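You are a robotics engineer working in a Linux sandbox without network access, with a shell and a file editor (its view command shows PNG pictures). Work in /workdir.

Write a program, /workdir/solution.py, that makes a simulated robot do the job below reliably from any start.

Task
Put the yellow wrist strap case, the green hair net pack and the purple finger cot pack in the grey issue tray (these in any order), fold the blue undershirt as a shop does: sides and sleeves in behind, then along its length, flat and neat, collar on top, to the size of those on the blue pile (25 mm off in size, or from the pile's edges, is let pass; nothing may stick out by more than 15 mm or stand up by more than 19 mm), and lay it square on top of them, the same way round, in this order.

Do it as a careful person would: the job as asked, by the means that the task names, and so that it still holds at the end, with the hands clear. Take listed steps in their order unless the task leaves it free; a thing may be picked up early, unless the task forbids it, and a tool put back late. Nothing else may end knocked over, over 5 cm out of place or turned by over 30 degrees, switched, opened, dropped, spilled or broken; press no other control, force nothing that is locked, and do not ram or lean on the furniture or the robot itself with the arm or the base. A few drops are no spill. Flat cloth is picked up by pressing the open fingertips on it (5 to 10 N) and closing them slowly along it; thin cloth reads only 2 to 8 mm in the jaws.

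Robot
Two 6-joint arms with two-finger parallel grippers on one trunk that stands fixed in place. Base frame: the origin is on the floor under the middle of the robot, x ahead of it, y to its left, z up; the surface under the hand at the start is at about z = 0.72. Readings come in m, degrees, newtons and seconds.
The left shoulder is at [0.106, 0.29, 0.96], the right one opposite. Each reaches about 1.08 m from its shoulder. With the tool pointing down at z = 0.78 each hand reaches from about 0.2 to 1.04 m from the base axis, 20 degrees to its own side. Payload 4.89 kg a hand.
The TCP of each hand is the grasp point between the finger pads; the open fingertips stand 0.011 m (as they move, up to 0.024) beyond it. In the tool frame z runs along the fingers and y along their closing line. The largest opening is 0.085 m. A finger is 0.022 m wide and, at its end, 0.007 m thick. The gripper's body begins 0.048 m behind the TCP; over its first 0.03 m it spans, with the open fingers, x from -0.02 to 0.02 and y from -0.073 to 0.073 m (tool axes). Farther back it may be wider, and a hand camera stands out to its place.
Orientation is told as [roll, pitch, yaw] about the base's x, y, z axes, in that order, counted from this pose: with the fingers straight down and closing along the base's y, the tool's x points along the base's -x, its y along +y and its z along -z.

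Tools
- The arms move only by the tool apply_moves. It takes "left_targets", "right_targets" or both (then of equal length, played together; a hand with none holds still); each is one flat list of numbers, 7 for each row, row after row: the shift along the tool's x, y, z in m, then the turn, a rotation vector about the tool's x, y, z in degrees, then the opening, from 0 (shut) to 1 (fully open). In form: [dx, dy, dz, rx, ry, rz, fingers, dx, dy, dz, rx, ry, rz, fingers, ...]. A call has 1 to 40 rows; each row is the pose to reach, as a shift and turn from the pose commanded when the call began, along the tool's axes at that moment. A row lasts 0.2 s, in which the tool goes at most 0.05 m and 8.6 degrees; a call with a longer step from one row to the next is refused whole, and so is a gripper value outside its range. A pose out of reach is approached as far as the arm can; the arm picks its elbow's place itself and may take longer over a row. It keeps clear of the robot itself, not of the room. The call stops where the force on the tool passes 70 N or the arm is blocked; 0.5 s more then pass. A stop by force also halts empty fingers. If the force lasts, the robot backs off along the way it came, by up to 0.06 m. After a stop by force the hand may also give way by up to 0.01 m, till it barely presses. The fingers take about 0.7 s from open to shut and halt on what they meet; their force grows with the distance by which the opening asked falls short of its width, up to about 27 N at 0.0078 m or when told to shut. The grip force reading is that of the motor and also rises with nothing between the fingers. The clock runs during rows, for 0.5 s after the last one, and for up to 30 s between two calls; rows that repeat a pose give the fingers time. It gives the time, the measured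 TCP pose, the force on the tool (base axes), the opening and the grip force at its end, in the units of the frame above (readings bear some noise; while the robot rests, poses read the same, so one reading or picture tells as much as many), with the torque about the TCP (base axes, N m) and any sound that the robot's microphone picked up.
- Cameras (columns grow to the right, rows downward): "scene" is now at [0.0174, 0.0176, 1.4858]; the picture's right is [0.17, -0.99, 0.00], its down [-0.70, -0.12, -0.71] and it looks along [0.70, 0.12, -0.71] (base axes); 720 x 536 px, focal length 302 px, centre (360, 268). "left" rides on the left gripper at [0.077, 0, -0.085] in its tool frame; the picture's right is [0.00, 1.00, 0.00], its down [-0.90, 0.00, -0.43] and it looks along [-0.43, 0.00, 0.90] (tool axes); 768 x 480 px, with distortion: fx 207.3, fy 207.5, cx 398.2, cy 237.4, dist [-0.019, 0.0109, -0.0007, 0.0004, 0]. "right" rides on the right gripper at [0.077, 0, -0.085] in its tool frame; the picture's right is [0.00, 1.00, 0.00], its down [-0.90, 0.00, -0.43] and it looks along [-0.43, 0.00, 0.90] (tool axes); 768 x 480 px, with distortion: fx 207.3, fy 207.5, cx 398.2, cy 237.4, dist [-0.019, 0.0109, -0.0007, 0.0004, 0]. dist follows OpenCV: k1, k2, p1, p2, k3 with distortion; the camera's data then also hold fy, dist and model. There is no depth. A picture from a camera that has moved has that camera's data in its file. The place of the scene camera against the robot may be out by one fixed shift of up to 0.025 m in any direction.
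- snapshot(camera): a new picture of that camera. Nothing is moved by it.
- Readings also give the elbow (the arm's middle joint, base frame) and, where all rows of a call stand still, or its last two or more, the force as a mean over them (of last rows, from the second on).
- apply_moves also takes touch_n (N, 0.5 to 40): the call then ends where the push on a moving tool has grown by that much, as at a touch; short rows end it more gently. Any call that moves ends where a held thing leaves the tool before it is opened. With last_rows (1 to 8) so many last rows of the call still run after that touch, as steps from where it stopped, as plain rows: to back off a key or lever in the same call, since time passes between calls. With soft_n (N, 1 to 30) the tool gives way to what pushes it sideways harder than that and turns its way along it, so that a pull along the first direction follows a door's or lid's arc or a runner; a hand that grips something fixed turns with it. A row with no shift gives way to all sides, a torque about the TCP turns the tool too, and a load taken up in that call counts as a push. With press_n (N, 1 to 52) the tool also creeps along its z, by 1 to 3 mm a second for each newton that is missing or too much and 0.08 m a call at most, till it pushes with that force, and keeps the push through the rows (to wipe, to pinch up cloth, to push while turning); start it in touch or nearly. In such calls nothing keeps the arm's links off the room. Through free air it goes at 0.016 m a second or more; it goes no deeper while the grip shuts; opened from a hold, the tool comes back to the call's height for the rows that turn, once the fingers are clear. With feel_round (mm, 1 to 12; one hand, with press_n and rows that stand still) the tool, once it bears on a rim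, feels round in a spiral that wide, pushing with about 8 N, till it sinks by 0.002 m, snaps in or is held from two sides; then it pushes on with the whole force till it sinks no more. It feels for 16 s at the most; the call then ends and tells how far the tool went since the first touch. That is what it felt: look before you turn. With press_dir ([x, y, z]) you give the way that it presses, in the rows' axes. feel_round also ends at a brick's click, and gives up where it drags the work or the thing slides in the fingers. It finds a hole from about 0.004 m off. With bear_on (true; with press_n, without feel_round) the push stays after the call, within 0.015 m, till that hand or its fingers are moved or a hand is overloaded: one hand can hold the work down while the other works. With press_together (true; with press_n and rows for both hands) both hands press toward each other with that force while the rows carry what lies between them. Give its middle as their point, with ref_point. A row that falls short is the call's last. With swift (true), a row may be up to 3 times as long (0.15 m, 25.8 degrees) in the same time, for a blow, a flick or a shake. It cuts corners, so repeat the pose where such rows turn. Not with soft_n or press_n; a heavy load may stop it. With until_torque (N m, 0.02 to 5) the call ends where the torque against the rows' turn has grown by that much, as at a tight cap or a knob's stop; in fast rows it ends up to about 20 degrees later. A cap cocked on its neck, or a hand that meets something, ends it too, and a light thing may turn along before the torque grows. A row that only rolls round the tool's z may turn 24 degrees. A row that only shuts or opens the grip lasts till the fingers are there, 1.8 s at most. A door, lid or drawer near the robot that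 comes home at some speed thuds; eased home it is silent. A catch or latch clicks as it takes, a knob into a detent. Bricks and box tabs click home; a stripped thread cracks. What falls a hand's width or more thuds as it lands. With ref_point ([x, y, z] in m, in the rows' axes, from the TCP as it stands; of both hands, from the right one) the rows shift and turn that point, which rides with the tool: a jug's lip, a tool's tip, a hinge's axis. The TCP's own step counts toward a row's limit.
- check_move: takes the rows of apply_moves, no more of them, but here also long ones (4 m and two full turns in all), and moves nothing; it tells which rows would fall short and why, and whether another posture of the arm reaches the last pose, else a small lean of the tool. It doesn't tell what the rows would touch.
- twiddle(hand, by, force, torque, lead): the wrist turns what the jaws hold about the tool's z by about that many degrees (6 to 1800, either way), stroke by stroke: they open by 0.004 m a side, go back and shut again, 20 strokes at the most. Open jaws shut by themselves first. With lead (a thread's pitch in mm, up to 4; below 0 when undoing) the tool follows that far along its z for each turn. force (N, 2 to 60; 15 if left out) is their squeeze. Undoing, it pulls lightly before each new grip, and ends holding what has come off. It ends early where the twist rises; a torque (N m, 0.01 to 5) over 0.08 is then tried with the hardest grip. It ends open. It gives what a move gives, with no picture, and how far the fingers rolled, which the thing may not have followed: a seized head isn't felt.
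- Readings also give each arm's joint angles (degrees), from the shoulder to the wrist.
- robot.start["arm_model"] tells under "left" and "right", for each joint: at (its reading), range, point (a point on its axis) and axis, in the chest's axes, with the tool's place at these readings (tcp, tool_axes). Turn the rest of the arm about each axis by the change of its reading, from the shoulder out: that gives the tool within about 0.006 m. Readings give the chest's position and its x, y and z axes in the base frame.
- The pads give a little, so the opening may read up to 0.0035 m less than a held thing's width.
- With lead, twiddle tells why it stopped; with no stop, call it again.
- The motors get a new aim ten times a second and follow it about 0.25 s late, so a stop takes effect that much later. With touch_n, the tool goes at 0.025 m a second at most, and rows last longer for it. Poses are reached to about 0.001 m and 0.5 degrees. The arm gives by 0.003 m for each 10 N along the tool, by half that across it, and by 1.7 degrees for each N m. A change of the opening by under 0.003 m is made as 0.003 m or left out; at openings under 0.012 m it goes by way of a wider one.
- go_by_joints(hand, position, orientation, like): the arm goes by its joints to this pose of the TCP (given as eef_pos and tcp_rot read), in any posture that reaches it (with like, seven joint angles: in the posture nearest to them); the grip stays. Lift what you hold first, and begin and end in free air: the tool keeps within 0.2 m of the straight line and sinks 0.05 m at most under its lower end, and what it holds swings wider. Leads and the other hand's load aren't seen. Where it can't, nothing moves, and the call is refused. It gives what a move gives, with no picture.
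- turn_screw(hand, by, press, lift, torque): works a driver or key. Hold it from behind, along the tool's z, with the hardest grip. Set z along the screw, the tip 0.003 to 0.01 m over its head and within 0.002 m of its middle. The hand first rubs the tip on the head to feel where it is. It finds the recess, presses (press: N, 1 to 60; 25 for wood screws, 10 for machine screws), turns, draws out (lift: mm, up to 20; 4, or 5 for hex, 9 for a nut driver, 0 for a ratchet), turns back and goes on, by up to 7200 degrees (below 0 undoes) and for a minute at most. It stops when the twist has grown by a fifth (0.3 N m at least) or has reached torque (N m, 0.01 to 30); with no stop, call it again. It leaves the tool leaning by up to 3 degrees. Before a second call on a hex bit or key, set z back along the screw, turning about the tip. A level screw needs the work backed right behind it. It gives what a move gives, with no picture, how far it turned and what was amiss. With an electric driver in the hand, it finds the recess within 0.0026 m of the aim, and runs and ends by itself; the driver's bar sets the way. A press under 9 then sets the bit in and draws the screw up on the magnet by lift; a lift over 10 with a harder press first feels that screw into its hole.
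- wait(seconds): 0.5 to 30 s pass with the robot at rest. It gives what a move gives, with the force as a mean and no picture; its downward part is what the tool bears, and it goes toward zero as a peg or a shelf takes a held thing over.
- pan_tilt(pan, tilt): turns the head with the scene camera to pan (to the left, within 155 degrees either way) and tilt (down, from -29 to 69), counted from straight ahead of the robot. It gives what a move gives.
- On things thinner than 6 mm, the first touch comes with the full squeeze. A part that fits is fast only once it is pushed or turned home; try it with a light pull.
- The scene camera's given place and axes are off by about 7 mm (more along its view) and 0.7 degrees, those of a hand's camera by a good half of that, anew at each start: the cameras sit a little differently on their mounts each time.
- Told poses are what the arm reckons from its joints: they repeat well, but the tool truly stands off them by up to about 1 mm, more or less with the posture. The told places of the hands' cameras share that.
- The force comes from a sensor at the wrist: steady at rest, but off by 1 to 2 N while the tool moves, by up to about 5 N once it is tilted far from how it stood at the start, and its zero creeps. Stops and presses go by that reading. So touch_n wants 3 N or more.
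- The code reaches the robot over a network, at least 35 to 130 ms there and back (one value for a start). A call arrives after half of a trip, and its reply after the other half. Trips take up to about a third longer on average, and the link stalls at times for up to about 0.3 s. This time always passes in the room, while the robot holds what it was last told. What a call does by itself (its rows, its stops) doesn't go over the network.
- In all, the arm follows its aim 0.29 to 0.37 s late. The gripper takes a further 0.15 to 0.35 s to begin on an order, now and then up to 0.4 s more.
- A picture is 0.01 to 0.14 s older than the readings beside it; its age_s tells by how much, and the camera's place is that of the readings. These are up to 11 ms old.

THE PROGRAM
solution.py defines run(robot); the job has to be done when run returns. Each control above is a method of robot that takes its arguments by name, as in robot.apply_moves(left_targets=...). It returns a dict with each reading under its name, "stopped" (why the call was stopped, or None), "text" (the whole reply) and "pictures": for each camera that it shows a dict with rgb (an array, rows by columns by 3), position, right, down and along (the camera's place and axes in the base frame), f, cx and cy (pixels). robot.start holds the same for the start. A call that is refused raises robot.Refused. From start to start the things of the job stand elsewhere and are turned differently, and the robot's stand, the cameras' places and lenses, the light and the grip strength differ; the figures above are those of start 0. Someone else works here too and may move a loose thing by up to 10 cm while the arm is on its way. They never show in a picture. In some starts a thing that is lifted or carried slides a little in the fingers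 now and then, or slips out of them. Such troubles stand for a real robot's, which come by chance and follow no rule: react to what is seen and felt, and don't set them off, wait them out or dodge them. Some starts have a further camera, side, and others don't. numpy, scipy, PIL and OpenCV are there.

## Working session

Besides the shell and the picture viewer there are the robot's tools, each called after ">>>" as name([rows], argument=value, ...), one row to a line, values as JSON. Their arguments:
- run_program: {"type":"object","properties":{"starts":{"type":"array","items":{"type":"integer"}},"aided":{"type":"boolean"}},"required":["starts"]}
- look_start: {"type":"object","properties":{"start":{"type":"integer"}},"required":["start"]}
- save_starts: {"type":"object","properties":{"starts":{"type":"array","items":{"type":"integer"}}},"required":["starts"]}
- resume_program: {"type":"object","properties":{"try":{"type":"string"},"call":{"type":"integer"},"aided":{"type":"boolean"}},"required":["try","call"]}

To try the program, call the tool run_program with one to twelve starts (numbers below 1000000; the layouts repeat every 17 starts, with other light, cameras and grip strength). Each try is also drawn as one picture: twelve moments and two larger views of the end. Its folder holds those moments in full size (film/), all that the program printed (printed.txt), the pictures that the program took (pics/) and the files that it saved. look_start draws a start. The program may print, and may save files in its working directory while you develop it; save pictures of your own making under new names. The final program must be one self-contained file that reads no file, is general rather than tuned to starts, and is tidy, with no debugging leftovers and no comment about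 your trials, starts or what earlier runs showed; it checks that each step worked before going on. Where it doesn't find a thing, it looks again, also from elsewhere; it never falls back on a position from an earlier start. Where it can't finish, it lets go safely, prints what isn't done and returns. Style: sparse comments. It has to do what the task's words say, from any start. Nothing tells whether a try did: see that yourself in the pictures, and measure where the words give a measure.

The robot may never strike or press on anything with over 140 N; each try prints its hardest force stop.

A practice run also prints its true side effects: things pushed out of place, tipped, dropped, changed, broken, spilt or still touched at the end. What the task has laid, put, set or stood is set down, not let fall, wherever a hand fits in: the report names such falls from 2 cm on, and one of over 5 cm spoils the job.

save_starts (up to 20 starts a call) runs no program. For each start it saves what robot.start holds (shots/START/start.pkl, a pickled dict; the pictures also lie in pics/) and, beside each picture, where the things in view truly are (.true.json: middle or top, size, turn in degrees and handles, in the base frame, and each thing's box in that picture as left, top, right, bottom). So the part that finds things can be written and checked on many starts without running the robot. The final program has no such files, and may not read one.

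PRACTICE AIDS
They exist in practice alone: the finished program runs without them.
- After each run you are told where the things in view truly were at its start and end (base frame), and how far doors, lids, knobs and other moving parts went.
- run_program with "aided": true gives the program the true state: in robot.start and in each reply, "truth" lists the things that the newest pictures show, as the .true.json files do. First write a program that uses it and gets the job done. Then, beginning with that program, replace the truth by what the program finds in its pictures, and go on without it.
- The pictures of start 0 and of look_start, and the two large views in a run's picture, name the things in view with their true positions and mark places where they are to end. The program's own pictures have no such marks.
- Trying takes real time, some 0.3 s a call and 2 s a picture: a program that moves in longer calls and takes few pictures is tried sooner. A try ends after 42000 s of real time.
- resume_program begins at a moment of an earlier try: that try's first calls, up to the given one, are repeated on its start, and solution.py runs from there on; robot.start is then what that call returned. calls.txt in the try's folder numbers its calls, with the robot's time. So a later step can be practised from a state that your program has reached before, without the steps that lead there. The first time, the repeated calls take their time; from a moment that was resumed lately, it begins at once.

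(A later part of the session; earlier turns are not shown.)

```bash
cd /workdir && cat parts/d_bench.py
```

```text
# ---------------------------------------------------------------- the bench

EYE = np.array([0.077, 0.0, -0.085])
LOOK_LEANS = (10, -5, 20, 30, 40, 50)
TRAY_LEANS = (0, 15, 28, 38, 46)


class Bench:
    """Finds the table, the tray and the pile, and points the cameras."""

    def __init__(self, robot):
        self.robot, self.arms = robot, Arms(robot)
        self.mount = {h: [Camera(self.arms, h, robot.start["pictures"][h]).mount_error()] for h in HANDS}
        self.left_end = self.tray = self.pile = None

    def look(self, name, **window):
        picture = self.robot.snapshot(camera=name)["pictures"][name]
        return View(Camera(self.arms, name, picture, *self.mount.get(name, ())), **window)

    def calibrate(self, hand, xy, height=0.4):
        """Finds the tilt of a hand's camera from two pictures of one place, taken a third of a turn apart."""
        arms, maps = self.arms, []
        turns = [tool(arms.bearing(hand, xy) + spin) for spin in (-60, 60)]
        poses = [Pose(at(xy, height) - axes @ EYE, axes, JAW) for axes in turns]
        if not all(arms.reaches(hand, pose) for pose in poses):
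            return
        for pose in poses:
            arms.settle({hand: pose})
            view = self.look(hand, x=xy[0] + SPAN * 0.18, y=xy[1] + SPAN * 0.18, step=0.001)
            maps.append(np.float32(ndimage.gaussian_laplace(view.light, 3) * ~grown(~view.seen, 12)))
        moved = (np.array(cv2.minMaxLoc(cv2.matchTemplate(maps[0], maps[1][25:-25, 25:-25], cv2.TM_CCORR))[3]) - 25) / 1000
        error = turns[1][:, :2] @ np.linalg.solve((turns[0] - turns[1])[:2, :2], moved)
        spin, camera = np.cross(UP, error) / pose.p[2], view.camera
        self.mount[hand] = [self.mount[hand][0] + camera.axes @ np.cross(spin, camera.eye - pose.p), camera.axes @ spin]

    def vantage(self, hand, xy, height=0.44, leans=LOOK_LEANS, other=None):
        """A pose from which the hand's camera has xy in the part of its picture that is free of fingers."""
        arms = self.arms
        for lean in leans:
            for yaw in (0, arms.bearing(hand, xy)):
                axes = tool(yaw, lean)
                eye = at(xy - direction(yaw) * height * math.tan(math.radians(lean + 10)), height)
                pose = Pose(eye - axes @ EYE, axes, JAW)
                if arms.reaches(hand, pose) and arms.gap({hand: pose, OTHER[hand]: other or arms.pose(OTHER[hand])}, False) > 0.018:
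                    return pose
        raise Trouble(f"the {hand} camera cannot be brought to look at {np.round(xy, 2)}")

    def look_at(self, hand, xy, height=0.44, leans=LOOK_LEANS, alone=False, **window):
        """Looks with a hand's camera; with `alone`, the other hand goes out of the way."""
        goals = {OTHER[hand]: self.resting(OTHER[hand])} if alone else {}
        goals[hand] = self.vantage(hand, np.array(xy), height, leans, goals.get(OTHER[hand]))
        self.arms.settle(goals)
        return self.look(hand, **window)

    def resting(self, hand):
        base = self.arms.base[hand][:2]
        way = np.array([0.1, self.left_end - (0.25 if hand == "left" else 1.15)]) - base
        xy = base + unit(way) * np.clip(norm(way), 0.45, 0.55)
        return Pose(at(xy, 0.33), tool(heading(way), 10), JAW)

    def find_table(self):
        arms = self.arms
        for name in ("right", "left", "scene"):
            view = self.look(name, x=(-0.1, 1.1), y=(-0.9, 0.7))
            strength, angle, depth = find_edge(view, np.arange(-70, 70, 0.5))
            if strength > 12:
                break
        else:
            raise Trouble("the table's edge is not to be seen")
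        arms.set_frame(arms.origin + at(direction(angle) * depth, 0), turn(UP, angle))
        self.find_ends(("right", "scene", "left"), (0.3, 0.9))

    def find_ends(self, names, y):
        strength, _, offset = max(find_edge(self.look(name, x=(0.0, 0.6), y=y), [-90]) for name in names)
        if strength < 3:
            raise Trouble("the table's left end is not to be seen")
        self.left_end, self.arms.walls = -offset, WALL_GAP * SPAN - offset - [TABLE_WIDTH, 0]

    def find_pile(self):
        arms = self.arms
        arms.travel({"left": self.resting("left")})
        for xy in ([0.3, self.left_end - 1.0], [0.4, self.left_end - 1.1], [0.35, self.left_end - 0.8]):
            pile = find_pile(self.look_at("right", xy, 0.55), 0.05)
            if pile:
                break
        else:
            raise Trouble("the pile is not to be seen")
        axes = tool(arms.bearing("right", pile.xy))
        arms.travel({"right": Pose(at(pile.point(-0.05, 0), 0.12), axes, 0.03)})
        arms.play()
        arms.move("right", by=-0.09 * UP, speed=0.2)
        arms.play(touch_n=3)
        pile.height = arms.measured("right").p[2] - tip_drop(axes, 0.03)
        arms.move("right", by=0.06 * UP)
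        self.pile = pile
        self.calibrate("right", pile.point(-0.1, 0.07))
        self.calibrate("left", np.array([min(0.1, arms.base["left"][0] + 0.75), self.left_end - 0.29]))
        self.find_ends(["left"], self.left_end + SPAN * 0.08)
        self.measure_pile()

    def measure_pile(self):
        for height in (0.44, 0.55):
            pile = find_pile(self.look_at("right", self.pile.xy + [0.06, 0], height, alone=True), self.pile.height, self.pile)
            if pile:
                self.pile = pile
                return
        raise Trouble("the pile cannot be measured")


# ---------------------------------------------------------------- packs

class Packs:
    """Puts the three packs in the tray."""

    def __init__(self, bench):
        self.bench, self.arms = bench, bench.arms
        self.area = np.array([0.28, bench.left_end - 0.27])
        self.hand = min(HANDS, key=lambda h: norm(self.area - self.arms.base[h][:2]))
        self.found, self.home = {}, None

    def take_stock(self):
        """Finds the tray and the packs that are not in it, or that lie in the way of the others there."""
        bench, tray, stowed, astray, self.found = self.bench, None, set(), {}, {}
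        for offset, height in (([0, 0], 0.46), ([0.15, 0], 0.36), ([-0.1, 0], 0.33), ([0.05, -0.15], 0.4)):
            view = bench.look_at(self.hand, self.area + offset, height, y=(bench.left_end - 0.8, bench.left_end))
            tray = find_tray(view) or tray
            for colour in set(PACKS) - stowed:
                if tray and (view.mask(colour) & (tray.outside(view.before(view.grid, 0.03)) < -0.008)).sum() > 60:
                    stowed.add(colour)
                pack = find_pack(view, colour)
                if pack and tray and tray.outside(pack.corners()).max() > 0.01:
                    self.found[colour] = pack
                elif pack and tray and norm(pack.xy - self.slot(colour, tray)) > 0.015:
                    astray[colour] = pack
            missing = [colour + " pack" for colour in PACKS if colour not in stowed | set(self.found)]
            if not missing:
                bench.tray, self.found = tray, self.found and (astray or self.found)
                return
        raise Trouble("not to be seen: " + (", ".join(missing) if tray else "the tray"))

    def stow(self):
        bench, other = self.bench, OTHER[self.hand]
        self.arms.travel({other: bench.vantage(other, self.area - [0, 0.45]) if other == "right" else bench.resting(other)})
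        tray_near = False
        for _ in range(14):
            self.take_stock()
            if not self.found:
                return
            self.measure_tray()
            ready = [colour for colour in self.found if self.plan(colour)]
            if ready:
                self.carry(max(ready, key=self.room))
            elif tray_near:
                colour = max(self.found, key=lambda colour: self.found[colour].xy[1])
                self.nudge(colour, self.area - [0.1, 0] - self.found[colour].xy)
            tray_near = not ready and not tray_near and self.bring_tray_near()
        raise Trouble("the packs cannot be got into the tray")

    def room(self, colour):
        """Free space for the fingers beside a pack."""
        pack = self.found[colour]
        others = [box for name, box in self.found.items() if name != colour]
        sides = [pack.point(a, b) for a in SPAN * 0.015 for b in SPAN * pack.width / 2]
        return min(np.abs(box.outside(sides)).min() for box in others + [self.bench.tray])

    def slot(self, colour, tray):
        """The widest pack lies in the tray's near half, the others side by side behind it."""
        return tray.point(*{"yellow": (-0.048, 0.005), "green": (0.046, 0.0262), "purple": (0.047, -0.0312)}[colour])

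    @staticmethod
    def hold(xy, yaw, lean, width, cant=0.0):
        axes = turn(at(direction(yaw), 0), cant) @ tool(yaw, lean)
        return Pose(at(xy, 0.019 + abs(cant) / 4000) - 0.012 * axes[:, 2], axes, width)

    def within_reach(self, pose):
        return all(self.arms.reaches(self.hand, pose.but(by=UP * z)) for z in (-0.01, 0.1))

    def plan(self, colour):
        """The grip's yaw and cant at the pack, its yaw at the tray and its lean; None if there is none."""
        pack, tray = self.found[colour], self.bench.tray
        for cant, lean in itertools.product((0, 12, -12), (0, 12, -12, 22, -25, -35)):
            options = []
            for pick, place in itertools.product((pack.yaw, pack.yaw + 180), (tray.yaw, tray.yaw + 180)):
                poses = [self.hold(pack.xy, pick, lean, JAW, cant), self.hold(self.slot(colour, tray), place, lean, JAW)]
                rolls = [self.arms.roll(self.hand, pose) for pose in poses]
                if all(map(self.within_reach, poses)):
                    options.append((abs(rolls[0] - rolls[1]) + abs(rolls[0]) / 2, pick, cant, place, lean))
            if options:
                return min(options)[1:]
        return None

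    def pick(self, colour):
        arms, hand = self.arms, self.hand
        for _ in range(3):
            pack, plan = self.found[colour], self.plan(colour)
            if not plan:
                return None
            yaw, cant, place, lean = plan
            pose = self.hold(pack.xy, yaw, lean, JAW, cant)
            arms.settle({hand: pose.but(by=-0.085 * pose.axes[:, 2])})
            view = self.bench.look(hand, x=pack.xy[0] + SPAN * 0.17, y=pack.xy[1] + SPAN * 0.17, step=0.001)
            seen = find_pack(view, colour)
            if not seen:
                return None
            self.found[colour] = seen
            if norm(seen.xy - pack.xy) < 0.015 and abs(wrap(seen.yaw - yaw, 180)) < 12:
                break
        else:
            return None
        opening = min(JAW, seen.width + 2 * np.clip(self.room(colour) - 0.014, 0.005, 0.012))
        pose = self.hold(seen.xy, yaw + wrap(seen.yaw - yaw, 180), lean, opening, cant)
        arms.go({hand: pose.but(by=0.028 * UP)}, 0.2, rows=3)
        arms.play()
        arms.go({hand: pose}, 0.2)
        if arms.play(touch_n=6):
            arms.move(hand, by=0.05 * UP)
            return self.nudge(colour)
        arms.move(hand, width=seen.width - 0.004)
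        arms.move(hand, rows=1)
        arms.play()
        return (place, lean) if arms.squeezes(hand) else self.let_go(opening)

    def let_go(self, opening):
        self.arms.move(self.hand, width=opening)
        self.arms.move(self.hand, rows=1)
        self.arms.move(self.hand, by=0.06 * UP, speed=0.15)
        self.arms.play()

    def carry(self, colour):
        arms, hand, bench = self.arms, self.hand, self.bench
        grip = self.pick(colour)
        if not grip:
            return
        origin, opening = arms.pose(hand), arms.width(hand) + 0.007
        goal = self.hold(self.slot(colour, bench.tray), *grip, origin.width).but(by=TRAY_FLOOR * UP)
        arms.move(hand, by=0.046 * UP, speed=0.15)
        for place in (goal, origin):
            arms.move(hand, rows=1)
            arms.go({hand: place.but(at(place.p, origin.p[2] + 0.046))}, 0.24)
            if arms.play() or not arms.squeezes(hand):
                break
            if place is goal and self.tray_moved():
                continue
            arms.move(hand, by=at(-self.slide(colour, place), 0))
            arms.move(hand, at(arms.pose(hand).p, place.p[2] + 0.005), speed=0.2)
            if not arms.play(touch_n=3):
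                arms.move(hand, by=-0.005 * UP)
                break
            if place is origin or arms.pose(hand).p[2] < place.p[2] + 0.02:
                arms.move(hand, by=-0.003 * UP)
                break
            arms.move(hand, at(place.p, origin.p[2] + 0.046))
        self.let_go(opening)

    def slide(self, colour, place):
        """How far the pack that hangs over its place has slid in the fingers."""
        pack, xy, along = self.found[colour], (place.p + 0.012 * place.axes[:, 2])[:2], unit(place.axes[:2, 0])
        view = self.bench.look(self.hand, x=xy[0] + SPAN * 0.1, y=xy[1] + SPAN * 0.1, step=0.001, floor=0.046)
        seen = view.grid[opened(view.mask(colour), 2)] @ along
        due = Box(*xy, heading(along), pack.length, pack.width, PACK_HEIGHT).shadow(view.eye) @ along
        return along * (np.clip(seen.max() - due.max(), -0.03, 0.03) if len(seen) else 0.0)

    def nudge(self, colour, way=None):
        """Slides a pack that the fingers cannot get around, with their tips on its top."""
        arms, hand, pack, tray = self.arms, self.hand, self.found[colour], self.bench.tray
        others = [box for box in (*self.found.values(), tray) if box is not pack]
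        if tray.outside(pack.xy) < 0:
            way = self.slot(colour, tray) - pack.xy
        elif way is None:
            way = pack.xy - min(others, key=lambda box: box.outside(pack.xy)).xy
        poses = [self.hold(pack.xy, arms.bearing(hand, pack.xy), lean, 0.012) for lean in (0, 15, 30)]
        pose = next((pose for pose in poses if arms.reaches(hand, pose.but(by=0.1 * UP))), poses[-1])
        arms.travel({hand: pose.but(by=0.07 * UP)})
        arms.play()
        arms.go({hand: pose.but(by=0.01 * UP)}, 0.2)
        if arms.play(touch_n=3):
            arms.move(hand, by=-0.001 * UP)
            arms.move(hand, by=at(unit(way) * min(norm(way), 0.03), 0), speed=0.05)
        arms.move(hand, by=0.05 * UP)

    def tray_moved(self):
        """Whether the other hand's camera sees bare table where the tray's floor should be."""
        tray = self.bench.tray
        view = self.bench.look(OTHER[self.hand], y=(tray.xy[1] - 0.6, tray.xy[1] + 0.2))
        bare = opened(view.seen & (view.light > 0.8), 10)
        return (bare & (tray.outside(view.grid) < -0.005)).sum() * view.step ** 2 > 0.0015

    def rim(self, tray, lean):
        """The fingers astride the tray's right wall."""
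        axes = tool(tray.yaw, lean)
        return Pose(at(tray.point(0.034 - tray.length / 2, 0.0015 - tray.width / 2), 0.012 + tip_drop(axes, 0)), axes, 0.028)

    def lean_for(self, *trays, leans=TRAY_LEANS):
        return next((lean for lean in leans
                     if all(self.arms.reaches(self.hand, self.rim(tray, lean).but(by=z * UP))
                            for tray in trays for z in (0, 0.06))), None)

    def bring_tray_near(self):
        tray = self.bench.tray
        spots = sorted(itertools.product(np.arange(0.3, 0.55, 0.01), self.bench.left_end - np.arange(0.14, 0.35, 0.02)),
                       key=lambda xy: norm(xy - tray.xy))
        for place in (tray.placed(xy, self.arms.bearing(self.hand, xy)) for xy in spots):
            clear = all(place.outside(pack.corners()).min() > 0.03 for pack in self.found.values())
            slots = [self.slot(colour, place) + 0.015 for colour in PACKS]
            if clear and all(self.within_reach(self.hold(xy, place.yaw, 22, JAW)) for xy in slots):
                return self.move_tray(place)
        return False

    def parking(self):
        """A place for the tray that leaves the table's front part to the shirt."""
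        tray = self.bench.tray
        places = (tray.placed([x, self.bench.left_end - 0.15], 0) for x in np.arange(0.66, tray.xy[0], -0.01))
        return next((place for place in places if self.lean_for(tray, place, leans=TRAY_LEANS[:-1]) is not None), tray)

    def measure_tray(self):
        bench, xy = self.bench, self.bench.tray.xy
        view = bench.look_at(self.hand, xy, 0.3, x=(0.1, 0.79), y=xy[1] + SPAN * 0.25)
        bench.tray = find_tray(view) or bench.tray
        return view

    def move_tray(self, goal):
        arms, hand, bench = self.arms, self.hand, self.bench
        for _ in range(5):
            case, tray = find_pack(self.measure_tray(), "yellow"), bench.tray
            lean = self.lean_for(tray, goal)
            if lean is None or norm(tray.xy - goal.xy) < 0.015 and abs(tray.yaw - goal.yaw) < 8:
                break
            if case and (tray.xy - case.xy) @ direction(tray.yaw + 90) > 0.014:
                self.found = {"yellow": case}
                self.nudge("yellow")
            pose = self.rim(tray, lean)
            arms.travel({hand: pose.but(by=0.06 * UP)})
            arms.go({hand: pose.but(by=0.03 * UP)}, 0.2)
            arms.play()
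            arms.go({hand: pose}, 0.2)
            if not arms.play(touch_n=5):
                arms.move(hand, width=0.0)
                arms.play()
            if 0.0008 < arms.width(hand) < 0.008:
                arms.go({hand: self.rim(goal, lean).but(width=0.0, by=0.001 * UP)}, 0.12)
                self.home, bench.tray = self.home or tray, goal
            self.let_go(pose.width)
        return norm(bench.tray.xy - goal.xy) < 0.03
```

```bash
cd /workdir && cat parts/e_cloth.py parts/g_run.py
```

```text
# ---------------------------------------------------------------- handling cloth

PRESS, GIVE = 8.0, 0.0003
FINGERTIP = 0.024
EXTRA_TILTS = sorted(itertools.product(itertools.product((0, -12, 12, -26, 26), repeat=2), repeat=2), key=norm)


def retried(step):
    """Repeats a step whose grip finds no cloth."""
    def attempt(*args):
        for _ in range(2):
            with contextlib.suppress(Missed):
                return step(*args)
        return step(*args)
    return attempt


class Hands:
    """Picks up, carries and lets go of cloth. Points are those of the fingertips."""

    def __init__(self, arms):
        self.arms = arms

    def tip(self, hand):
        pose = self.arms.pose(hand)
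        return pose.p + FINGERTIP * pose.axes[:, 2]

    def span(self):
        return norm(self.tip("left") - self.tip("right"))

    def yaw(self, hand):
        return self.arms.pose(hand).yaw()

    def eased(self, hand, tip, axes, width):
        """The pose with the fingertips there that leans the least from these axes, or None."""
        outward = at(direction(self.arms.bearing(hand, tip)), 0)
        for lean in sorted(range(-48, 91, 3), key=abs):
            leaning = turn(np.cross(outward, UP), lean) @ axes
            pose = Pose(tip - FINGERTIP * leaning[:, 2], leaning, width)
            if leaning[2, 2] < tip[2] - 0.5 and all(self.arms.reaches(hand, pose.but(by=m * outward)) for m in SPAN * 0.012):
                return pose
        return None

    def carrying(self, hand, tip, yaw, tilt=(0.0, 0.0), width=0.0):
        """`tilt` tips the fingers that way by that many degrees, as far as the walls allow."""
        for aside in (0, 15, 30, 45) if np.abs(self.arms.walls - tip[1]).min() < 0.4 else (0,):
            lean = np.add(tilt, [0, aside * SIDE[hand]])
            pose = self.eased(hand, np.array(tip), turn(at(-across(lean), 0), norm(lean)) @ tool(yaw), width)
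            if pose:
                return pose
        return None

    def haul(self, goals, speed=0.24):
        """Queues straight moves, raised where they pass the tray or the pile."""
        arms = self.arms
        if None in goals.values():
            raise Trouble("the hands do not reach far enough to handle the shirt")
        arms.level()
        first = len(arms.queue["left"])
        arms.go(goals, speed)
        for hand in goals:
            arms.queue[hand][first:] = map(self.raised, arms.queue[hand][first:])

    def raised(self, pose):
        sunk = tip_drop(pose.axes, pose.width) - pose.p[2]
        return pose.but(by=max(0.0, sunk, self.arms.overlap(pose, 1.5) + 0.004) * UP)

    def carry(self, left, right, speed=0.24, tilt=0.0, splay=0.0):
        """Moves both hands, their jaws square to the line between them, tipped forward and inward."""
        line, best = heading(np.subtract(right, left)), (-math.inf, {"left": None})

        @functools.cache
        def option(hand, extra):
            tip, inward = left if hand == "left" else right, at(SIDE[hand] * direction(line), 0)
            attitude = (self.yaw(hand) + wrap(line - self.yaw(hand), 90),
                        np.broadcast_to(tilt, 2)[HANDS.index(hand)] * direction(line + 90) + splay * inward[:2] + extra)
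            pose = self.carrying(hand, tip, *attitude)
            if pose and pose.axes[:, 2] @ inward > 0:
                pose = self.carrying(hand, tip + FINGERTIP * (pose.axes[:, 2] @ inward) * inward, *attitude)
            return pose and self.raised(pose)

        for extras in EXTRA_TILTS:
            poses = {h: option(h, extra) for h, extra in zip(HANDS, extras)}
            if all(poses.values()):
                best = max(best, (self.arms.gap(poses, False), poses), key=lambda b: b[0])
            if best[0] > 0.025:
                break
        self.haul(best[1], speed)

    def free(self, hand, pose):
        return self.arms.reaches(hand, pose.but(by=-0.01 * UP)) and self.arms.overlap(pose) < 0.008

    def touching(self, hand, xy, yaw, width, floor=0.0):
        for spin, lean in itertools.product((0, 25, -25, 50, -50, 90, -90), (0, 10, -10, 20, -20, 30, -30, 40, -40)):
            axes = tool(yaw + spin, lean)
            pose = Pose(at(xy - 0.02 * axes[:2, 2], floor - 0.0005 + tip_drop(axes, width)), axes, width)
            if self.free(hand, pose) and self.arms.reaches(hand, pose.but(by=0.085 * UP)):
                return pose
        raise Trouble(f"the {hand} hand cannot get at the cloth at {np.round(xy, 2)}")

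    def descend(self, poses):
        arms = self.arms
        arms.go({h: pose.but(by=0.008 * UP) for h, pose in poses.items()}, 0.16)
        arms.go(poses)

    def press(self, poses):
        """Sets the open fingertips down; gives the poses in which they press hard enough."""
        arms = self.arms
        arms.travel({h: pose.but(by=0.085 * UP) for h, pose in poses.items()})
        self.descend(poses)
        for _ in range(5):
            arms.play()
            missing = {h: PRESS - arms.force(h)[2] for h in poses}
            pressed = {h: arms.pose(h).but(by=-GIVE * missing[h] * UP) for h in poses}
            if max(missing.values()) < 3:
                break
            arms.go(pressed)
        return pressed

    def pinch(self, poses):
        """Presses the open fingertips on flat cloth and shuts them along it."""
        arms, pressed = self.arms, self.press(poses)
        for part in (0.8, 0.5, 0.0) if max(pose.width for pose in poses.values()) > 0.052 else (0.0,):
            for hand, pose in pressed.items():
                rise = tip_drop(pose.axes, pose.width * part) - tip_drop(pose.axes, pose.width)
                arms.move(hand, pose.p + rise * UP, width=pose.width * part)
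        self.check_grip(poses, poses)

    def slide(self, hand, xy, way, yaw, floor):
        """Slides what lies under the open fingertips."""
        arms = self.arms
        arms.go(self.press({hand: self.touching(hand, xy, yaw, 0.07, floor)}))
        arms.move(hand, by=at(way, 0), speed=0.1)
        arms.play(press_n=PRESS, press_dir=(-UP @ arms.pose(hand).axes).tolist())
        arms.move(hand, by=0.06 * UP, speed=0.2)

    def scooping(self, hand, corner, headings, depth=0.04, thickness=0.005, floor=0.0):
        """Ways in which one fingertip stays on the cloth while the other sweeps its corner up against it."""
        ways, corner = [], np.maximum(corner, [0.026, -1])
        for rank, inward in enumerate(headings):
            for lean in (0, 10, -10, 20, -20):
                poses = []
                for width in np.linspace(depth + 0.012, 0.7 * thickness, 5):
                    tilt = math.degrees(math.asin(min(thickness / width, 0.57)))
                    cos, sin = direction(tilt)
                    axes = turn(at(direction(inward - 90), 0), tilt) @ tool(wrap(inward + 90, 180), lean)
                    middle = at(corner + direction(inward) * (depth - width * cos / 2),
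                                floor - 0.0015 + (0.007 + width / 2) * sin + 0.011 * abs(axes[2, 0]))
                    poses.append(Pose(middle - tip_drop(TOOL_DOWN, width) * axes[:, 2], axes, width))
                upright = self.carrying(hand, middle + 0.006 * UP, poses[0].yaw(), lean * direction(poses[0].yaw()))
                if upright and all(self.free(hand, pose) for pose in poses):
                    poses[-1].width = 0.0
                    ways.append((abs(lean) + 12 * rank, [poses[0].but(by=0.07 * UP)] + poses + [upright]))
        if not ways:
            raise Trouble(f"the {hand} hand cannot get at the corner at {np.round(corner, 2)}")
        return ways

    def scoop(self, options):
        """One hand after the other scoops and stands upright again, in ways that leave room between the arms."""
        arms = self.arms

        def cost(choice):
            poses, gap = {h: arms.pose(h) for h in HANDS} | {h: way[0] for h, (_, way) in zip(options, choice)}, 0.03
            for hand, (_, way) in zip(options, choice):
                for poses[hand] in (way[0], *way[-2:]):
                    gap = min(gap, arms.gap(poses, False))
            return sum(rank for rank, _ in choice) - 2000 * gap

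        ways = {h: way for h, (_, way) in zip(options, min(itertools.product(*options.values()), key=cost))}
        arms.travel({h: way[0] for h, way in ways.items()})
        for hand, way in ways.items():
            self.descend({hand: way[1]})
            arms.level(1)
            for pose in way[2:-1]:
                arms.go({hand: pose}, rows=2)
            self.check_grip([hand], ways)
            arms.go({hand: way[-1]}, 0.2)
            arms.level()

    def holds(self, hand):
        return self.arms.pose(hand).width == 0 and self.arms.width(hand) >= 0.0008

    def check(self, hands=HANDS):
        """Runs what is queued, and makes sure that these hands hold cloth."""
        arms = self.arms
        stopped = arms.play()
        if max(map(arms.width, hands)) > 0.012:
            arms.level(2)
            arms.play()
        if stopped or not all(map(self.holds, hands)):
            raise Trouble("a move was stopped" if stopped else "the cloth is not in the jaws")

    def check_grip(self, hands, to_open):
        try:
            self.check(hands)
        except Trouble as trouble:
            self.release(to_open)
            raise Missed(trouble) from None

    def stretch(self, least, most):
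        """Draws the hands apart till the cloth between them is taut; gives its length."""
        for _ in range(2):
            line = self.tip("left") - self.tip("right")
            self.check()
            step = unit(line) * (most - norm(line)) / 2
            self.arms.go({h: self.arms.pose(h).but(by=step * SIDE[h]) for h in HANDS}, 0.2)
            self.arms.play(touch_n=3)
            if self.span() > least:
                return self.span()
        raise Trouble("the hands do not hold the shirt by its ends")

    def tension(self):
        return (self.arms.force("right") - self.arms.force("left")) @ unit(self.tip("left") - self.tip("right")) / 2

    def glide(self, ways, width, speed):
        """Shifts the fingertips as far as they reach; the hands keep their attitude where they can."""
        def goal(hand, way):
            for tip in np.linspace(self.tip(hand) + way, self.tip(hand), 5):
                pose = (self.eased(hand, tip, self.arms.pose(hand).axes, width)
                        or self.carrying(hand, tip, self.yaw(hand), width=width))
                if pose:
                    return pose
            return None

        self.haul({h: goal(h, way) for h, way in ways.items()}, speed)

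    def release(self, hands=HANDS):
        """Opens, draws the fingers out from under the cloth and lifts them."""
        arms = self.arms
        arms.level()
        arms.go({h: arms.pose(h).but(width=0.035, by=0.012 * abs(arms.pose(h).axes[2, 1]) * UP) for h in hands})
        self.glide({h: at(-0.05 * arms.pose(h).axes[:, 2], 0.008) for h in hands}, 0.035, 0.15)
        self.glide({h: 0.075 * UP for h in hands}, 0.035, 0.24)
        arms.level()

    def wipe_off(self, hands, way):
        """Lets go of an edge and strokes it flat with the inner fingers."""
        arms = self.arms
        arms.go({h: arms.pose(h).but(width=arms.width(h) + 0.01) for h in hands})
        self.glide({h: way + 0.012 * abs(arms.pose(h).axes[2, 1]) * UP for h in hands}, 0.028, 0.08)
        self.release(hands)


# ---------------------------------------------------------------- the job

class Job:
    def __init__(self, robot):
        self.robot, self.bench, self.packs = robot, Bench(robot), None

    def attempt(self, step, what):
        try:
            step()
            self.bench.arms.play()
            return True
        except (Trouble, self.robot.Refused) as trouble:
            print(f"Not done: {what} ({trouble}).")
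            self.bench.arms.clear()
            return False

    def stow_packs(self):
        self.bench.find_table()
        self.bench.find_pile()
        self.packs = Packs(self.bench)
        self.packs.stow()

    def move_tray(self, place):
        if place and not self.packs.move_tray(place):
            raise Trouble("the tray does not follow the hand")
        self.withdraw()

    def withdraw(self):
        """Sets down what a hand still holds, and takes both hands away."""
        arms = self.bench.arms
        for hand in HANDS:
            if arms.squeezes(hand):
                arms.move(hand, at(arms.pose(hand).p, 0.03), speed=0.2)
                arms.play(touch_n=4)
                arms.move(hand, width=arms.width(hand) + 0.01)
            arms.move(hand, by=max(0.0, 0.15 - arms.pose(hand).p[2]) * UP)
        arms.travel({hand: self.bench.resting(hand) for hand in HANDS})

    def do(self):
        if self.attempt(self.stow_packs, "the packs into the tray, and so the undershirt too"):
            self.attempt(lambda: self.move_tray(self.packs.parking()), "the tray out of the undershirt's way")
            shirt = Shirt(self.bench)
            if not self.attempt(shirt.fold_and_lay, "the undershirt folded and laid on the pile"):
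                self.attempt(shirt.put_down, "the undershirt back on the table")
            self.attempt(shirt.push_pile_home, "the pile back in its place")
            self.attempt(lambda: self.move_tray(self.packs.home), "the tray back in its place")
        if self.bench.left_end:
            self.attempt(self.withdraw, "the hands back at rest")


def run(robot):
    Job(robot).do()
```

```bash
cd /workdir && cat parts/f_shirt.py
```

```text
# ---------------------------------------------------------------- the shirt

ROUNDS = 9
HANG = 0.61
NECK_TO_FOLD, FLAP, HEM_GRIP = 0.058, 0.1, 0.032
TRAIL, LAST_PULL = 0.08, 0.03
LET_PASS, FOLDED_HEIGHT, STAND_UP = 0.025, 0.02, 0.019


class Shirt:
    """Spreads the shirt out along the table's front edge, collar to the left, folds it and lays it on the pile."""

    def __init__(self, bench):
        self.bench, self.arms, self.hands = bench, bench.arms, Hands(bench.arms)
        self.arms.obstacles = [bench.tray, bench.pile]
        self.pile_y = bench.pile.corners()[:, 1].max()
        self.mid_y = min(self.pile_y + 0.41, bench.left_end - 0.42)
        self.pile_home, self.on_pile, self.face_up = bench.pile.xy, False, True

    def outline(self, hand, xy, height=0.4, alone=False):
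        return Outline(self.bench.look_at(hand, xy, height, alone=alone), self.bench.pile)

    def line(self, span, x, z, speed=0.24, tilt=0.0, skew=(0.0, 0.0)):
        """Carries the cloth taut along the table's edge; `skew` sets the right hand farther and higher."""
        half = math.sqrt(span ** 2 - norm(skew) ** 2) / 2
        left = self.mid_y + 0.3 if z < 0.45 else min(self.mid_y - 0.07, self.bench.left_end - 0.58) + half
        self.hands.carry([x, left, z], [x + skew[0], left - 2 * half, z + skew[1]], speed, tilt)

    def comb(self, span, x, z, skew=0.0):
        """Lets the cloth hang in front of the table and draws it up over the edge."""
        self.line(span, -0.05, 0.4, 0.45, skew=(0, skew))
        self.line(span, -0.08, 0.08, 0.45, skew=(0, skew))
        self.arms.level(1)
        self.line(span, 0.05, 0.05, skew=skew * direction(25))
        self.line(span, x, z, skew=skew * direction(25))
        self.hands.check()

    def drape(self, hand):
        """Hangs the shirt from one hand and trails it along the table, to that hand's side."""
        hands, side = self.hands, SIDE[hand]
        start, end = {"left": (self.pile_y + 0.18, self.mid_y + 0.29),
                      "right": (min(self.mid_y + 0.08, 0.1), self.pile_y + 0.15)}[hand]
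        hands.haul({hand: hands.carrying(hand, [0.2, start, HANG + 0.15], -60 * side)}, 0.5)
        self.arms.level(2)
        hands.check([hand])
        hands.haul({hand: hands.carrying(hand, [0.2, start + 0.03 * side, HANG], -60 * side)}, 0.3)
        hands.haul({hand: hands.carrying(hand, [0.2, end, HANG - 0.4], -90 * side)}, 0.3)

    def put_down(self):
        """Lays what the hands hold on the table; gives the heading toward a corner that then lies free."""
        arms, hands = self.arms, self.hands
        arms.clear()
        held = [h for h in HANDS if hands.holds(h)]
        hands.release([h for h in HANDS if h not in held and arms.pose(h).width < 0.03])
        if all(x > 0.33 and y > self.pile_y and z < 0.2 for x, y, z in map(hands.tip, held)):
            self.lower(held)
            return 180
        hands.release(held[:-1])
        arms.travel({OTHER[held[-1]]: self.bench.resting(OTHER[held[-1]])})
        self.drape(held[-1])
        self.lower(held[-1:])
        return 90 * SIDE[held[-1]]

    def lower(self, held):
        self.hands.glide({h: (0.05 - self.hands.tip(h)[2]) * UP for h in held}, 0.0, 0.24)
        self.hands.release(held)

    @retried
    def trail(self, angle):
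        """The left hand picks the shirt up by its corner toward that heading and drapes it."""
        hands = self.hands
        corner = self.outline("right", [0.25, self.pile_y + 0.25], 0.44, alone=True).extreme(angle)
        shirt = self.outline("left", np.maximum(corner + [0.03, 0.0], [0.12, -1]), 0.33, alone=True)
        corner = shirt.extreme(angle)
        inward = shirt.inward(corner, 0.07)
        xy = np.maximum(corner + 0.03 * direction(inward), [0.025, -1])
        hands.pinch({"left": hands.touching("left", xy, wrap(inward, 180), 0.035, 0.003)})
        self.arms.move("left", by=0.085 * UP)
        self.drape("left")

    @retried
    def take_corner(self, angle, least):
        """The right hand takes the corner toward that heading, and both spread the shirt between them."""
        hands = self.hands
        corner = self.outline("right", [0.2, self.pile_y + 0.26], 0.36).extreme(angle)
        hands.scoop({"right": hands.scooping("right", corner, 97 + angle / 3 + np.array([0, -20, 20]))})
        self.arms.move("right", by=0.05 * UP)
        self.line(np.clip(hands.span(), 0.36, 0.54), 0.12, 0.52, 0.45)
        self.comb(hands.stretch(least, 0.76) - 0.015, 0.44, 0.16)

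    def take_diagonal(self):
        """The right hand goes by way of the other sleeve to the hem corner opposite the left hand's sleeve."""
        hands = self.hands
        self.take_corner(-75, 0.56)
        shirt = Outline(self.bench.look("scene"), self.bench.pile)
        if shirt.is_hem(210):
            hands.haul({"right": hands.carrying("right", [0.36, self.pile_y + 0.22, 0.06], hands.yaw("right"))})
            hands.release(["right"])
            self.take_corner(-140, 0.62)
        elif shirt.extreme(180)[1] > hands.tip("left")[1] - hands.span() / 2:
            raise Trouble("the left hand does not hold a sleeve")
        hands.haul({"left": hands.carrying("left", at(hands.tip("left")[:2] - [0.02, 0.1], 0.07), -90)})
        hands.release(["left"])

    @retried
    def take_neck(self):
        """Changes the left hand's grip to the neck, above the right hand's hem corner, and lays the shirt out."""
        hands = self.hands
        tip, neck = self.outline("left", [0.2, self.mid_y + 0.03], 0.36).sleeve(210)
        seam = unit(tip - neck)
        xy = neck + 0.025 * seam + 0.016 * across(seam)
        hands.pinch({"left": hands.touching("left", xy, heading(hands.tip("right")[:2] - xy), 0.035)})
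        hands.carry([0.17, self.mid_y + 0.07, 0.68], [0.25, self.mid_y - 0.17, 0.2], 0.45)
        self.arms.level(2)
        self.line(0.54, 0.12, 0.5, 0.45, skew=(0, 0.1))
        span = hands.stretch(0.56, 0.7)
        self.comb(span - 0.01, 0.37, 0.07, np.interp(span, (0.56, 0.68), (0.03, 0.1)))
        hands.carry(at(hands.tip("left")[:2] - [0, 0.005], 0.045), at(hands.tip("right")[:2] + [0, 0.005], 0.03))
        hands.release()

    @retried
    def fold_far_side(self):
        """Picks the shirt up along the near side's fold and lays it out on its other face, that side folded in."""
        hands = self.hands
        shirt = self.outline("left", [0.24, self.mid_y + 0.2])
        tip, neck = shirt.sleeve(170)
        seam = unit(tip - neck)
        shoulder = shirt.inside(neck + 0.077 * seam, across(seam), 0.021)
        shirt = self.outline("right", [0.24, self.mid_y - 0.22])
        corner = shirt.extreme(240)
        side = unit(shirt.edge(corner + [0.1, 0.18], 180) - corner)
        hem = shirt.inside(corner - FLAP * across(side), side, 0.022)
        if not 0.5 < norm(shoulder - hem) < 0.64:
            raise Trouble("the shirt does not lie at its full length")
        hands.pinch({"left": hands.touching("left", shoulder, -90, 0.05),
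                     "right": hands.touching("right", hem, heading(side), 0.07)})
        span = hands.span()
        self.line(span, 0.2, 0.2, 0.4)
        self.line(span + 0.02, 0.15, 0.52, 0.45)
        span = hands.stretch(0.6, 0.68) - 0.02
        self.comb(span, 0.45, 0.07)
        self.line(span - 0.025, 0.502, 0.05, tilt=-20)
        hands.release()

    @retried
    def fold_near_side(self):
        """Draws the shirt to the table's edge by sleeve and hem corner, and folds them in."""
        hands = self.hands
        shirt = self.outline("left", [0.24, self.mid_y + 0.2])
        if shirt.shows_front():
            self.fold_far_side()
            shirt = self.outline("left", [0.24, self.mid_y + 0.2])
        sleeve, neck = shirt.sleeve(165)
        inward = shirt.inward(sleeve)
        shirt = self.outline("right", [0.28, self.mid_y - 0.22], 0.44)
        corner = shirt.extreme(230)
        top = neck - [NECK_TO_FOLD, 0.03]
        bottom = shirt.edge(corner + [0.2, 0.1], 0) - [self.bench.pile.width - 0.012, 0]
        if not (0.17 < top[0] - sleeve[0] < 0.3 and 0.04 < bottom[0] - corner[0] < 0.18):
            raise Trouble("the shirt does not lie spread out")
        hands.scoop({"left": hands.scooping("left", sleeve, [np.clip(inward, -35, -5)], 0.03),
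                     "right": hands.scooping("right", corner, [35, 20, 5], 0.035)})
        over = across(unit(bottom - top))
        grips = np.array([hands.tip(h)[:2] for h in HANDS])
        flaps = (top - grips) @ over
        feet = grips + np.outer(flaps, over) + [0.03 - min(top[0], bottom[0]), 0]
        for part, rise, tilt in ((-1, 0, 20), (-0.55, 0.45, 10), (0.1, 0.65, 0), (0.65, 0.5, -20), (1, 0.03, -40)):
            hands.carry(*[at(foot + part * flap * over, 0.022 + rise * flap)
                          for foot, flap in zip(feet, flaps - [0.035 * (part > 0), 0])], 0.2, tilt)
        hands.check()
        hands.release()

    def take_edge(self, shirt, corners, hands, depth, thickness):
        """Scoops up the edge between two corners, close to them."""
        line, options = unit(corners["right"] - corners["left"]), {}
        for hand in hands:
            inner = corners[hand] + 0.022 * SIDE[hand] * line + depth * across(line)
            reach = np.clip(norm(shirt.edge(inner, heading(line) - 90) - inner), depth - 0.005, 0.07)
            options[hand] = self.hands.scooping(hand, inner - reach * across(line),
                                                heading(line) + 90 - np.array([0, 15, 30]) * SIDE[hand], reach, thickness)
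        self.hands.scoop(options)

    @retried
    def fold_length(self):
        """Lays the hem on the shoulders, away from the tray; gives the shoulders' corners, near and far."""
        hands = self.hands
        shoulders = self.outline("left", [0.18, self.mid_y + 0.22]).shoulders()
        shirt = self.outline("right", [0.18, self.mid_y - 0.22])
        self.take_edge(shirt, {"left": shirt.extreme(225), "right": shirt.extreme(-45)}, HANDS, 0.034, 0.008)
        span = hands.span() + 0.006
        length = norm(shoulders.mean(axis=0) - (hands.tip("left") + hands.tip("right"))[:2] / 2) - HEM_GRIP

        def hold(part, rise, tilt):
            line = unit(shoulders[1] - shoulders[0]) if part > 0.4 else direction(0)
            middle = shoulders.mean(axis=0) - (HEM_GRIP + (1 - part) * length) * across(line)
            hands.carry(*[at(middle + side * span / 2 * line, 0.005 + rise * length / 2) for side in SPAN], 0.24, tilt, 8)

        hold(0.25, 0.66, -10)
        shift = shoulders[1, 1] - max(self.bench.left_end - 0.45, self.pile_y + 0.36)
        if shift > 0:
            hold(0.39, 1.2, -10)
            shoulders = shoulders - [0, shift]
            hold(0.39, 1.25, -10)
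        hold(0.47, 0.97, -10)
        hands.check()
        shoulders = Outline(self.bench.look("left"), self.bench.pile).shoulders()
        for part, rise, tilt in ((0.56, 0.91, -15), (0.75, 0.62, -25), (0.91, 0.32, -35), (1, 0.08, -45)):
            hold(part, rise, (tilt, -10))
        hands.check()
        hands.wipe_off(HANDS, np.array([0.0, 0.045, -0.007]))
        return shoulders

    def way_near(self):
        """The shift that brings the pile within the left hand's reach, yet leaves room for the folded shirt."""
        pile, room = self.bench.pile, self.bench.left_end - 0.8 - self.pile_y
        ways = itertools.product(np.arange(0, min(0.105 - pile.xy[0], -0.005), -0.01), np.arange(0, 0.2, 0.01))
        for way in sorted(ways, key=lambda way: norm(way) + 5 * max(way[1], room)):
            if self.hands.carrying("left", at(pile.point(0.105, 0.1) + way, 0.09), pile.yaw + 90):
                return np.array(way)
        raise Trouble("the left hand does not reach the pile")

    def bring_pile_near(self):
        bench = self.bench
        for _ in range(3):
            bench.measure_pile()
            pile = self.arms.obstacles[1] = bench.pile
            way = self.way_near()
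            if not way.any():
                return
            way += 0.008 * unit(way)
            self.hands.slide("right", pile.xy, way, pile.yaw, pile.height)
            pile.xy = pile.xy + way
        raise Trouble("the pile does not follow the hand")

    def push_pile(self, yaw, size):
        """Pushes on a side of the lowest shirt with the open fingertips, along that heading."""
        arms, pile, way = self.arms, self.bench.pile, direction(yaw)
        distance = (self.pile_home - pile.xy) @ way
        if distance < 0.012:
            return
        poses = [Pose(at(pile.xy - (size / 2 + 0.035) * way, 0.009) - tip_drop(TOOL_DOWN, JAW) * axes[:, 2], axes, JAW)
                 for axes in (turn(at(-across(way), 0), lean) @ tool(wrap(yaw - 45, 180) + 45) for lean in (30, 20, 10))]
        pose = next((pose for pose in poses if arms.reaches("right", pose.but(by=0.14 * UP))), poses[-1])
        arms.travel({"left": self.bench.resting("left"), "right": pose.but(by=0.14 * UP)})
        arms.go({"right": pose}, 0.24)
        arms.move("right", by=at((distance + 0.028) * way, 0), speed=0.12)
        arms.move("right", by=at(-0.02 * way, 0))
        arms.move("right", by=0.14 * UP)
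        arms.play()
        pile.xy = pile.xy + distance * way

    def push_pile_home(self):
        pile = self.bench.pile
        for _ in range(3):
            if norm(self.pile_home - pile.xy) < 0.03:
                return
            self.push_pile(pile.yaw - 90, pile.width)
            self.push_pile(pile.yaw, pile.length)
            view = self.bench.look_at("right", pile.xy + [0.06, 0], 0.5)
            blue = ndimage.binary_fill_holes(view.mask("blue") & view.covered_by(pile, 0.06))
            for blob in blobs(opened(blue, 8), 10000)[:1]:
                pile.xy = Box.around(view.before(view.grid[blob], pile.height), pile.height).xy
        raise Trouble("the pile does not follow the hand")

    @retried
    def lay_on_pile(self, shoulders):
        """Turns the packet over by its shoulders, lays it short of the pile and draws it flat onto it."""
        self.bring_pile_near()
        hands, pile = self.hands, self.bench.pile
        shirt = self.outline("left", shoulders.mean(axis=0) - [-0.04, 0.14], alone=True)
        packet = Box.around(shirt.view.before(shirt.points, 0.012), 0.03)
        shoulders, missing = shirt.shoulders(), HANDS
        along = direction(packet.yaw % 180)
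        for depth in (0.042, 0.052, 0.062):
            self.take_edge(shirt, dict(zip(HANDS, shoulders[::-1])), missing, depth, 0.014)
            missing = [h for h in HANDS if self.arms.width(h) < 0.006]
            if not missing:
                break
            hands.release(missing)
        else:
            raise Trouble("hem and shoulders do not come up together")
        grips = np.array([hands.tip(h)[:2] for h in HANDS])
        goals = np.array([pile.point(v @ along + 0.02, -v @ across(along)) for v in grips - packet.xy])
        radius = (grips.mean(axis=0) - packet.xy) @ along + packet.length / 2
        goals[0] -= 0.012 * direction(pile.yaw)
        span, turned = hands.span(), heading(goals[0] - goals[1])

        def hang(xy, z, line, tilt=0.0):
            hands.carry(at(xy + direction(line) * span / 2, z), at(xy - direction(line) * span / 2, z), 0.24, tilt, 8)

        line = heading(grips[0] - grips[1])
        for cos, sin in map(direction, (10, 25, 60, 90)):
            hang(grips.mean(axis=0) - radius * (1 - cos) * along, 0.01 + radius * sin, line)
        end = goals.mean(axis=0) - LAST_PULL * direction(pile.yaw - 30)
        hang(grips.mean(axis=0) - radius * along, radius + 0.1, line + 20)
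        hang(end - (radius + 0.04) * direction(pile.yaw), radius + 0.1, turned)
        hands.check()
        span -= np.clip((hands.tension() - 4) * 0.0015, -0.004, 0.02)
        for angle, trail in ((95, 0.06), (60, TRAIL), (30, TRAIL), (15, TRAIL / 2)):
            cos, sin = (radius - trail) * direction(angle)
            hang(end + (cos - radius) * direction(pile.yaw), pile.height + 0.01 + sin, turned)
        hang(end, pile.height + 0.032, turned, -20)
        hands.check()
        hands.release(["left"])
        hands.haul({"right": hands.carrying("right", at(goals[1], pile.height + 0.03), hands.yaw("right"),
                                            30 * unit(pile.xy - goals[1]))}, 0.15)
        hands.check(["right"])
        hands.wipe_off(["right"], at(0.05 * direction(pile.yaw - 8), -0.008))
        self.on_pile = True

    def survey(self):
        arms, pile, cameras = self.arms, self.bench.pile, []
        leans = [turn(at(direction(pile.yaw - 90), 0), lean) @ tool(pile.yaw + 90, -6) for lean in (0, 10, 20, 30)]
        for place in ((0.06, 0.025), (0.0, -0.035), (-0.06, 0.025)):
            poses = [Pose(at(pile.point(*place), pile.height + 0.33) - axes @ EYE, axes, JAW) for axes in leans]
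            arms.settle({"left": self.bench.resting("left"),
                         "right": next((pose for pose in poses if arms.reaches("right", pose)), poses[0])})
            cameras.append(self.bench.look("right").camera)
        return Relief(cameras, pile)

    def pat(self, place):
        """Presses on the folded shirt, at a place given along and across the pile."""
        arms, pile = self.arms, self.bench.pile
        room = np.array([pile.length / 2 - 0.025, pile.width / 2 - 0.018])
        pose = self.hands.carrying("right", at(pile.point(*np.clip(place, -room, room)), pile.height),
                                   pile.yaw + 90 * (room - np.abs(place)).argmin())
        if pose:
            pose = pose.but(at(pose.p, tip_drop(pose.axes, pose.width) + pile.height + 0.007))
            if arms.pose("right").width:
                arms.move("right", width=0.0)
            arms.travel({"right": pose.but(by=0.045 * UP)})
            arms.go({"right": pose}, 0.12)
            arms.move("right")
            arms.move("right", by=0.045 * UP)

    def smooth(self):
        """Pats down what stands up, and measures the shirt against the pile."""
        pile, relief = self.bench.pile, self.survey()
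        for limit in (0.029, 0.034):
            lumps = sorted(relief.lumps(limit)[:6], key=heading)
            if not lumps:
                break
            for place in lumps:
                self.pat(place)
            relief = self.survey()
        edges = relief.bounds() * SPAN[:, None] - [pile.length / 2, pile.width / 2]
        self.face_up = relief.printed
        if not self.face_up:
            raise Trouble("the collar is not on top")
        if max(np.abs(edges).max(), np.abs(edges.sum(axis=0)).max()) > LET_PASS:
            raise Trouble("the folded shirt does not match the pile's edges")
        if relief.lumps(FOLDED_HEIGHT + STAND_UP):
            raise Trouble("the folded shirt does not lie flat")

    @retried
    def take_off_pile(self):
        self.push_pile_home()
        pile = self.bench.pile
        xy = pile.point(0.1, 0.08 if self.face_up else -0.08)
        self.hands.pinch({"right": self.hands.touching("right", xy, pile.yaw, 0.04, pile.height + 0.008)})
        self.arms.move("right", by=0.1 * UP, speed=0.2)
        self.hands.haul({"right": self.hands.carrying("right", at(pile.xy, 0.45), pile.yaw)})
        self.hands.check(["right"])
        self.on_pile = False

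    def start_over(self):
        if self.on_pile:
            self.take_off_pile()
        angle = self.put_down()
        self.push_pile_home()
        return angle

    def fold_and_lay(self):
        self.bench.robot.pan_tilt(pan=0, tilt=35)
        failure = None
        for _ in range(ROUNDS):
            if failure:
                print(f"Starting the shirt over: {failure}.")
            try:
                self.trail(self.start_over() if failure else 120)
                self.take_diagonal()
                self.take_neck()
                self.fold_far_side()
                self.fold_near_side()
                self.lay_on_pile(self.fold_length())
                return self.smooth()
            except Trouble as trouble:
                failure = trouble
        raise failure
```

```bash
cd /workdir/dev && cat states.py pk.py && cat tr.sh lg.sh ed.py && python pk.py 064_60,064_61,064_63,064_67,064_68,064_69; ls ../runs | tail -14
```

```text
import glob,os,re
want=re.search(r'RUNS=(.*)',open('/workdir/dev/m2.py').read()); S={}
for r,ts in (eval(want.group(1)) if want else {}).items():
    for l in open('/workdir/runs/'+r.replace('_','_start')+'/log.txt'):
        if l.startswith('STATE'): S.update({t:eval(l[6:]) for t in ts})
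print('STATES =',S)
"""pk.py runs: the packet before its pick-up"""
from lib import *
import re
ims=[]
for r in sys.argv[1].split(','):
    txt=open(rundir(r)+'/log.txt').read()
    if 'STAGE lay_on_pile' not in txt: continue
    t=txt.split('STAGE lay_on_pile')[-1]; sh=np.array(eval(t.split('\n')[0].split(' ',3)[3])); k=re.findall(r'snap v(\d+) left',t)
    c=getcam((r,int(k[0]))); n=sh.mean(0); o=Outline(View(c),c.b.pile); p=Box.around(o.view.before(o.points,0.012),0.03)
    v=View(c,x=(n[0]-0.18,n[0]+0.18),y=(n[1]-0.38,n[1]+0.08),step=0.001,floor=0.012)
    w=re.findall(r'w(0\.0\d+) \|r.*w(0\.0[01]\d*) ',t.split('STAGE')[0])
    ims.append(show(v,[sh],c.tag+'\n%.3f x %.3f  w %s'%(p.length,p.width,w[:1]),pts=[v.behind(p[:2],p[2]-c.eye[2]+v.eye[2]) for p in c.keys]))
mont(ims,'/workdir/v/b.png',4 if len(ims)>6 else 3,scale=1)
for d in ../runs/$1_start*; do echo "== ${d##*start} $(tail -1 $d/log.txt | cut -c1-24)"; grep -E 'TROUBLE|FAIL|^gaps' $d/log.txt | sed -E 's/(fold_and_lay|g|attempt|_nosmooth|run|do|_spyfal):[0-9]+ //g' | cut -c1-${2:-260}; done
# lg.sh RUN stage nlines [width]
awk "/STAGE $2/{f=1} f" ../runs/${1%_*}_start${1#*_}/log.txt | grep -v '^STATE' | head -$3 | sed -E 's/\[[0-9]+s t=/[/; s/ P0.*//; s/STOP +row/STOP/; s/the force on the tool changed.*//; s/(snap v[0-9]+ [a-z]+).* top/\1 top/' | cut -c1-${4:-200}
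def sub(f,a,b):
    f='/workdir/'+('' if '/' in f else 'parts/')+f; s=open(f).read(); assert s.count(a)==1,(f,a,s.count(a)); open(f,'w').write(s.replace(a,b))
def cut(f,a,b,new):
    """replaces from a up to (not including) b"""
    f='/workdir/'+('' if '/' in f else 'parts/')+f; s=open(f).read(); assert s.count(a)==1,(f,a,s.count(a)); i=s.index(a); j=s.index(b,i+1) if b else len(s); open(f,'w').write(s[:i]+new+s[j:])
063_start58
063_start59
064_start57
064_start60
064_start61
064_start62
064_start63
064_start66
064_start67
064_start68
064_start69
064_start70
064_start71
064_start75
```

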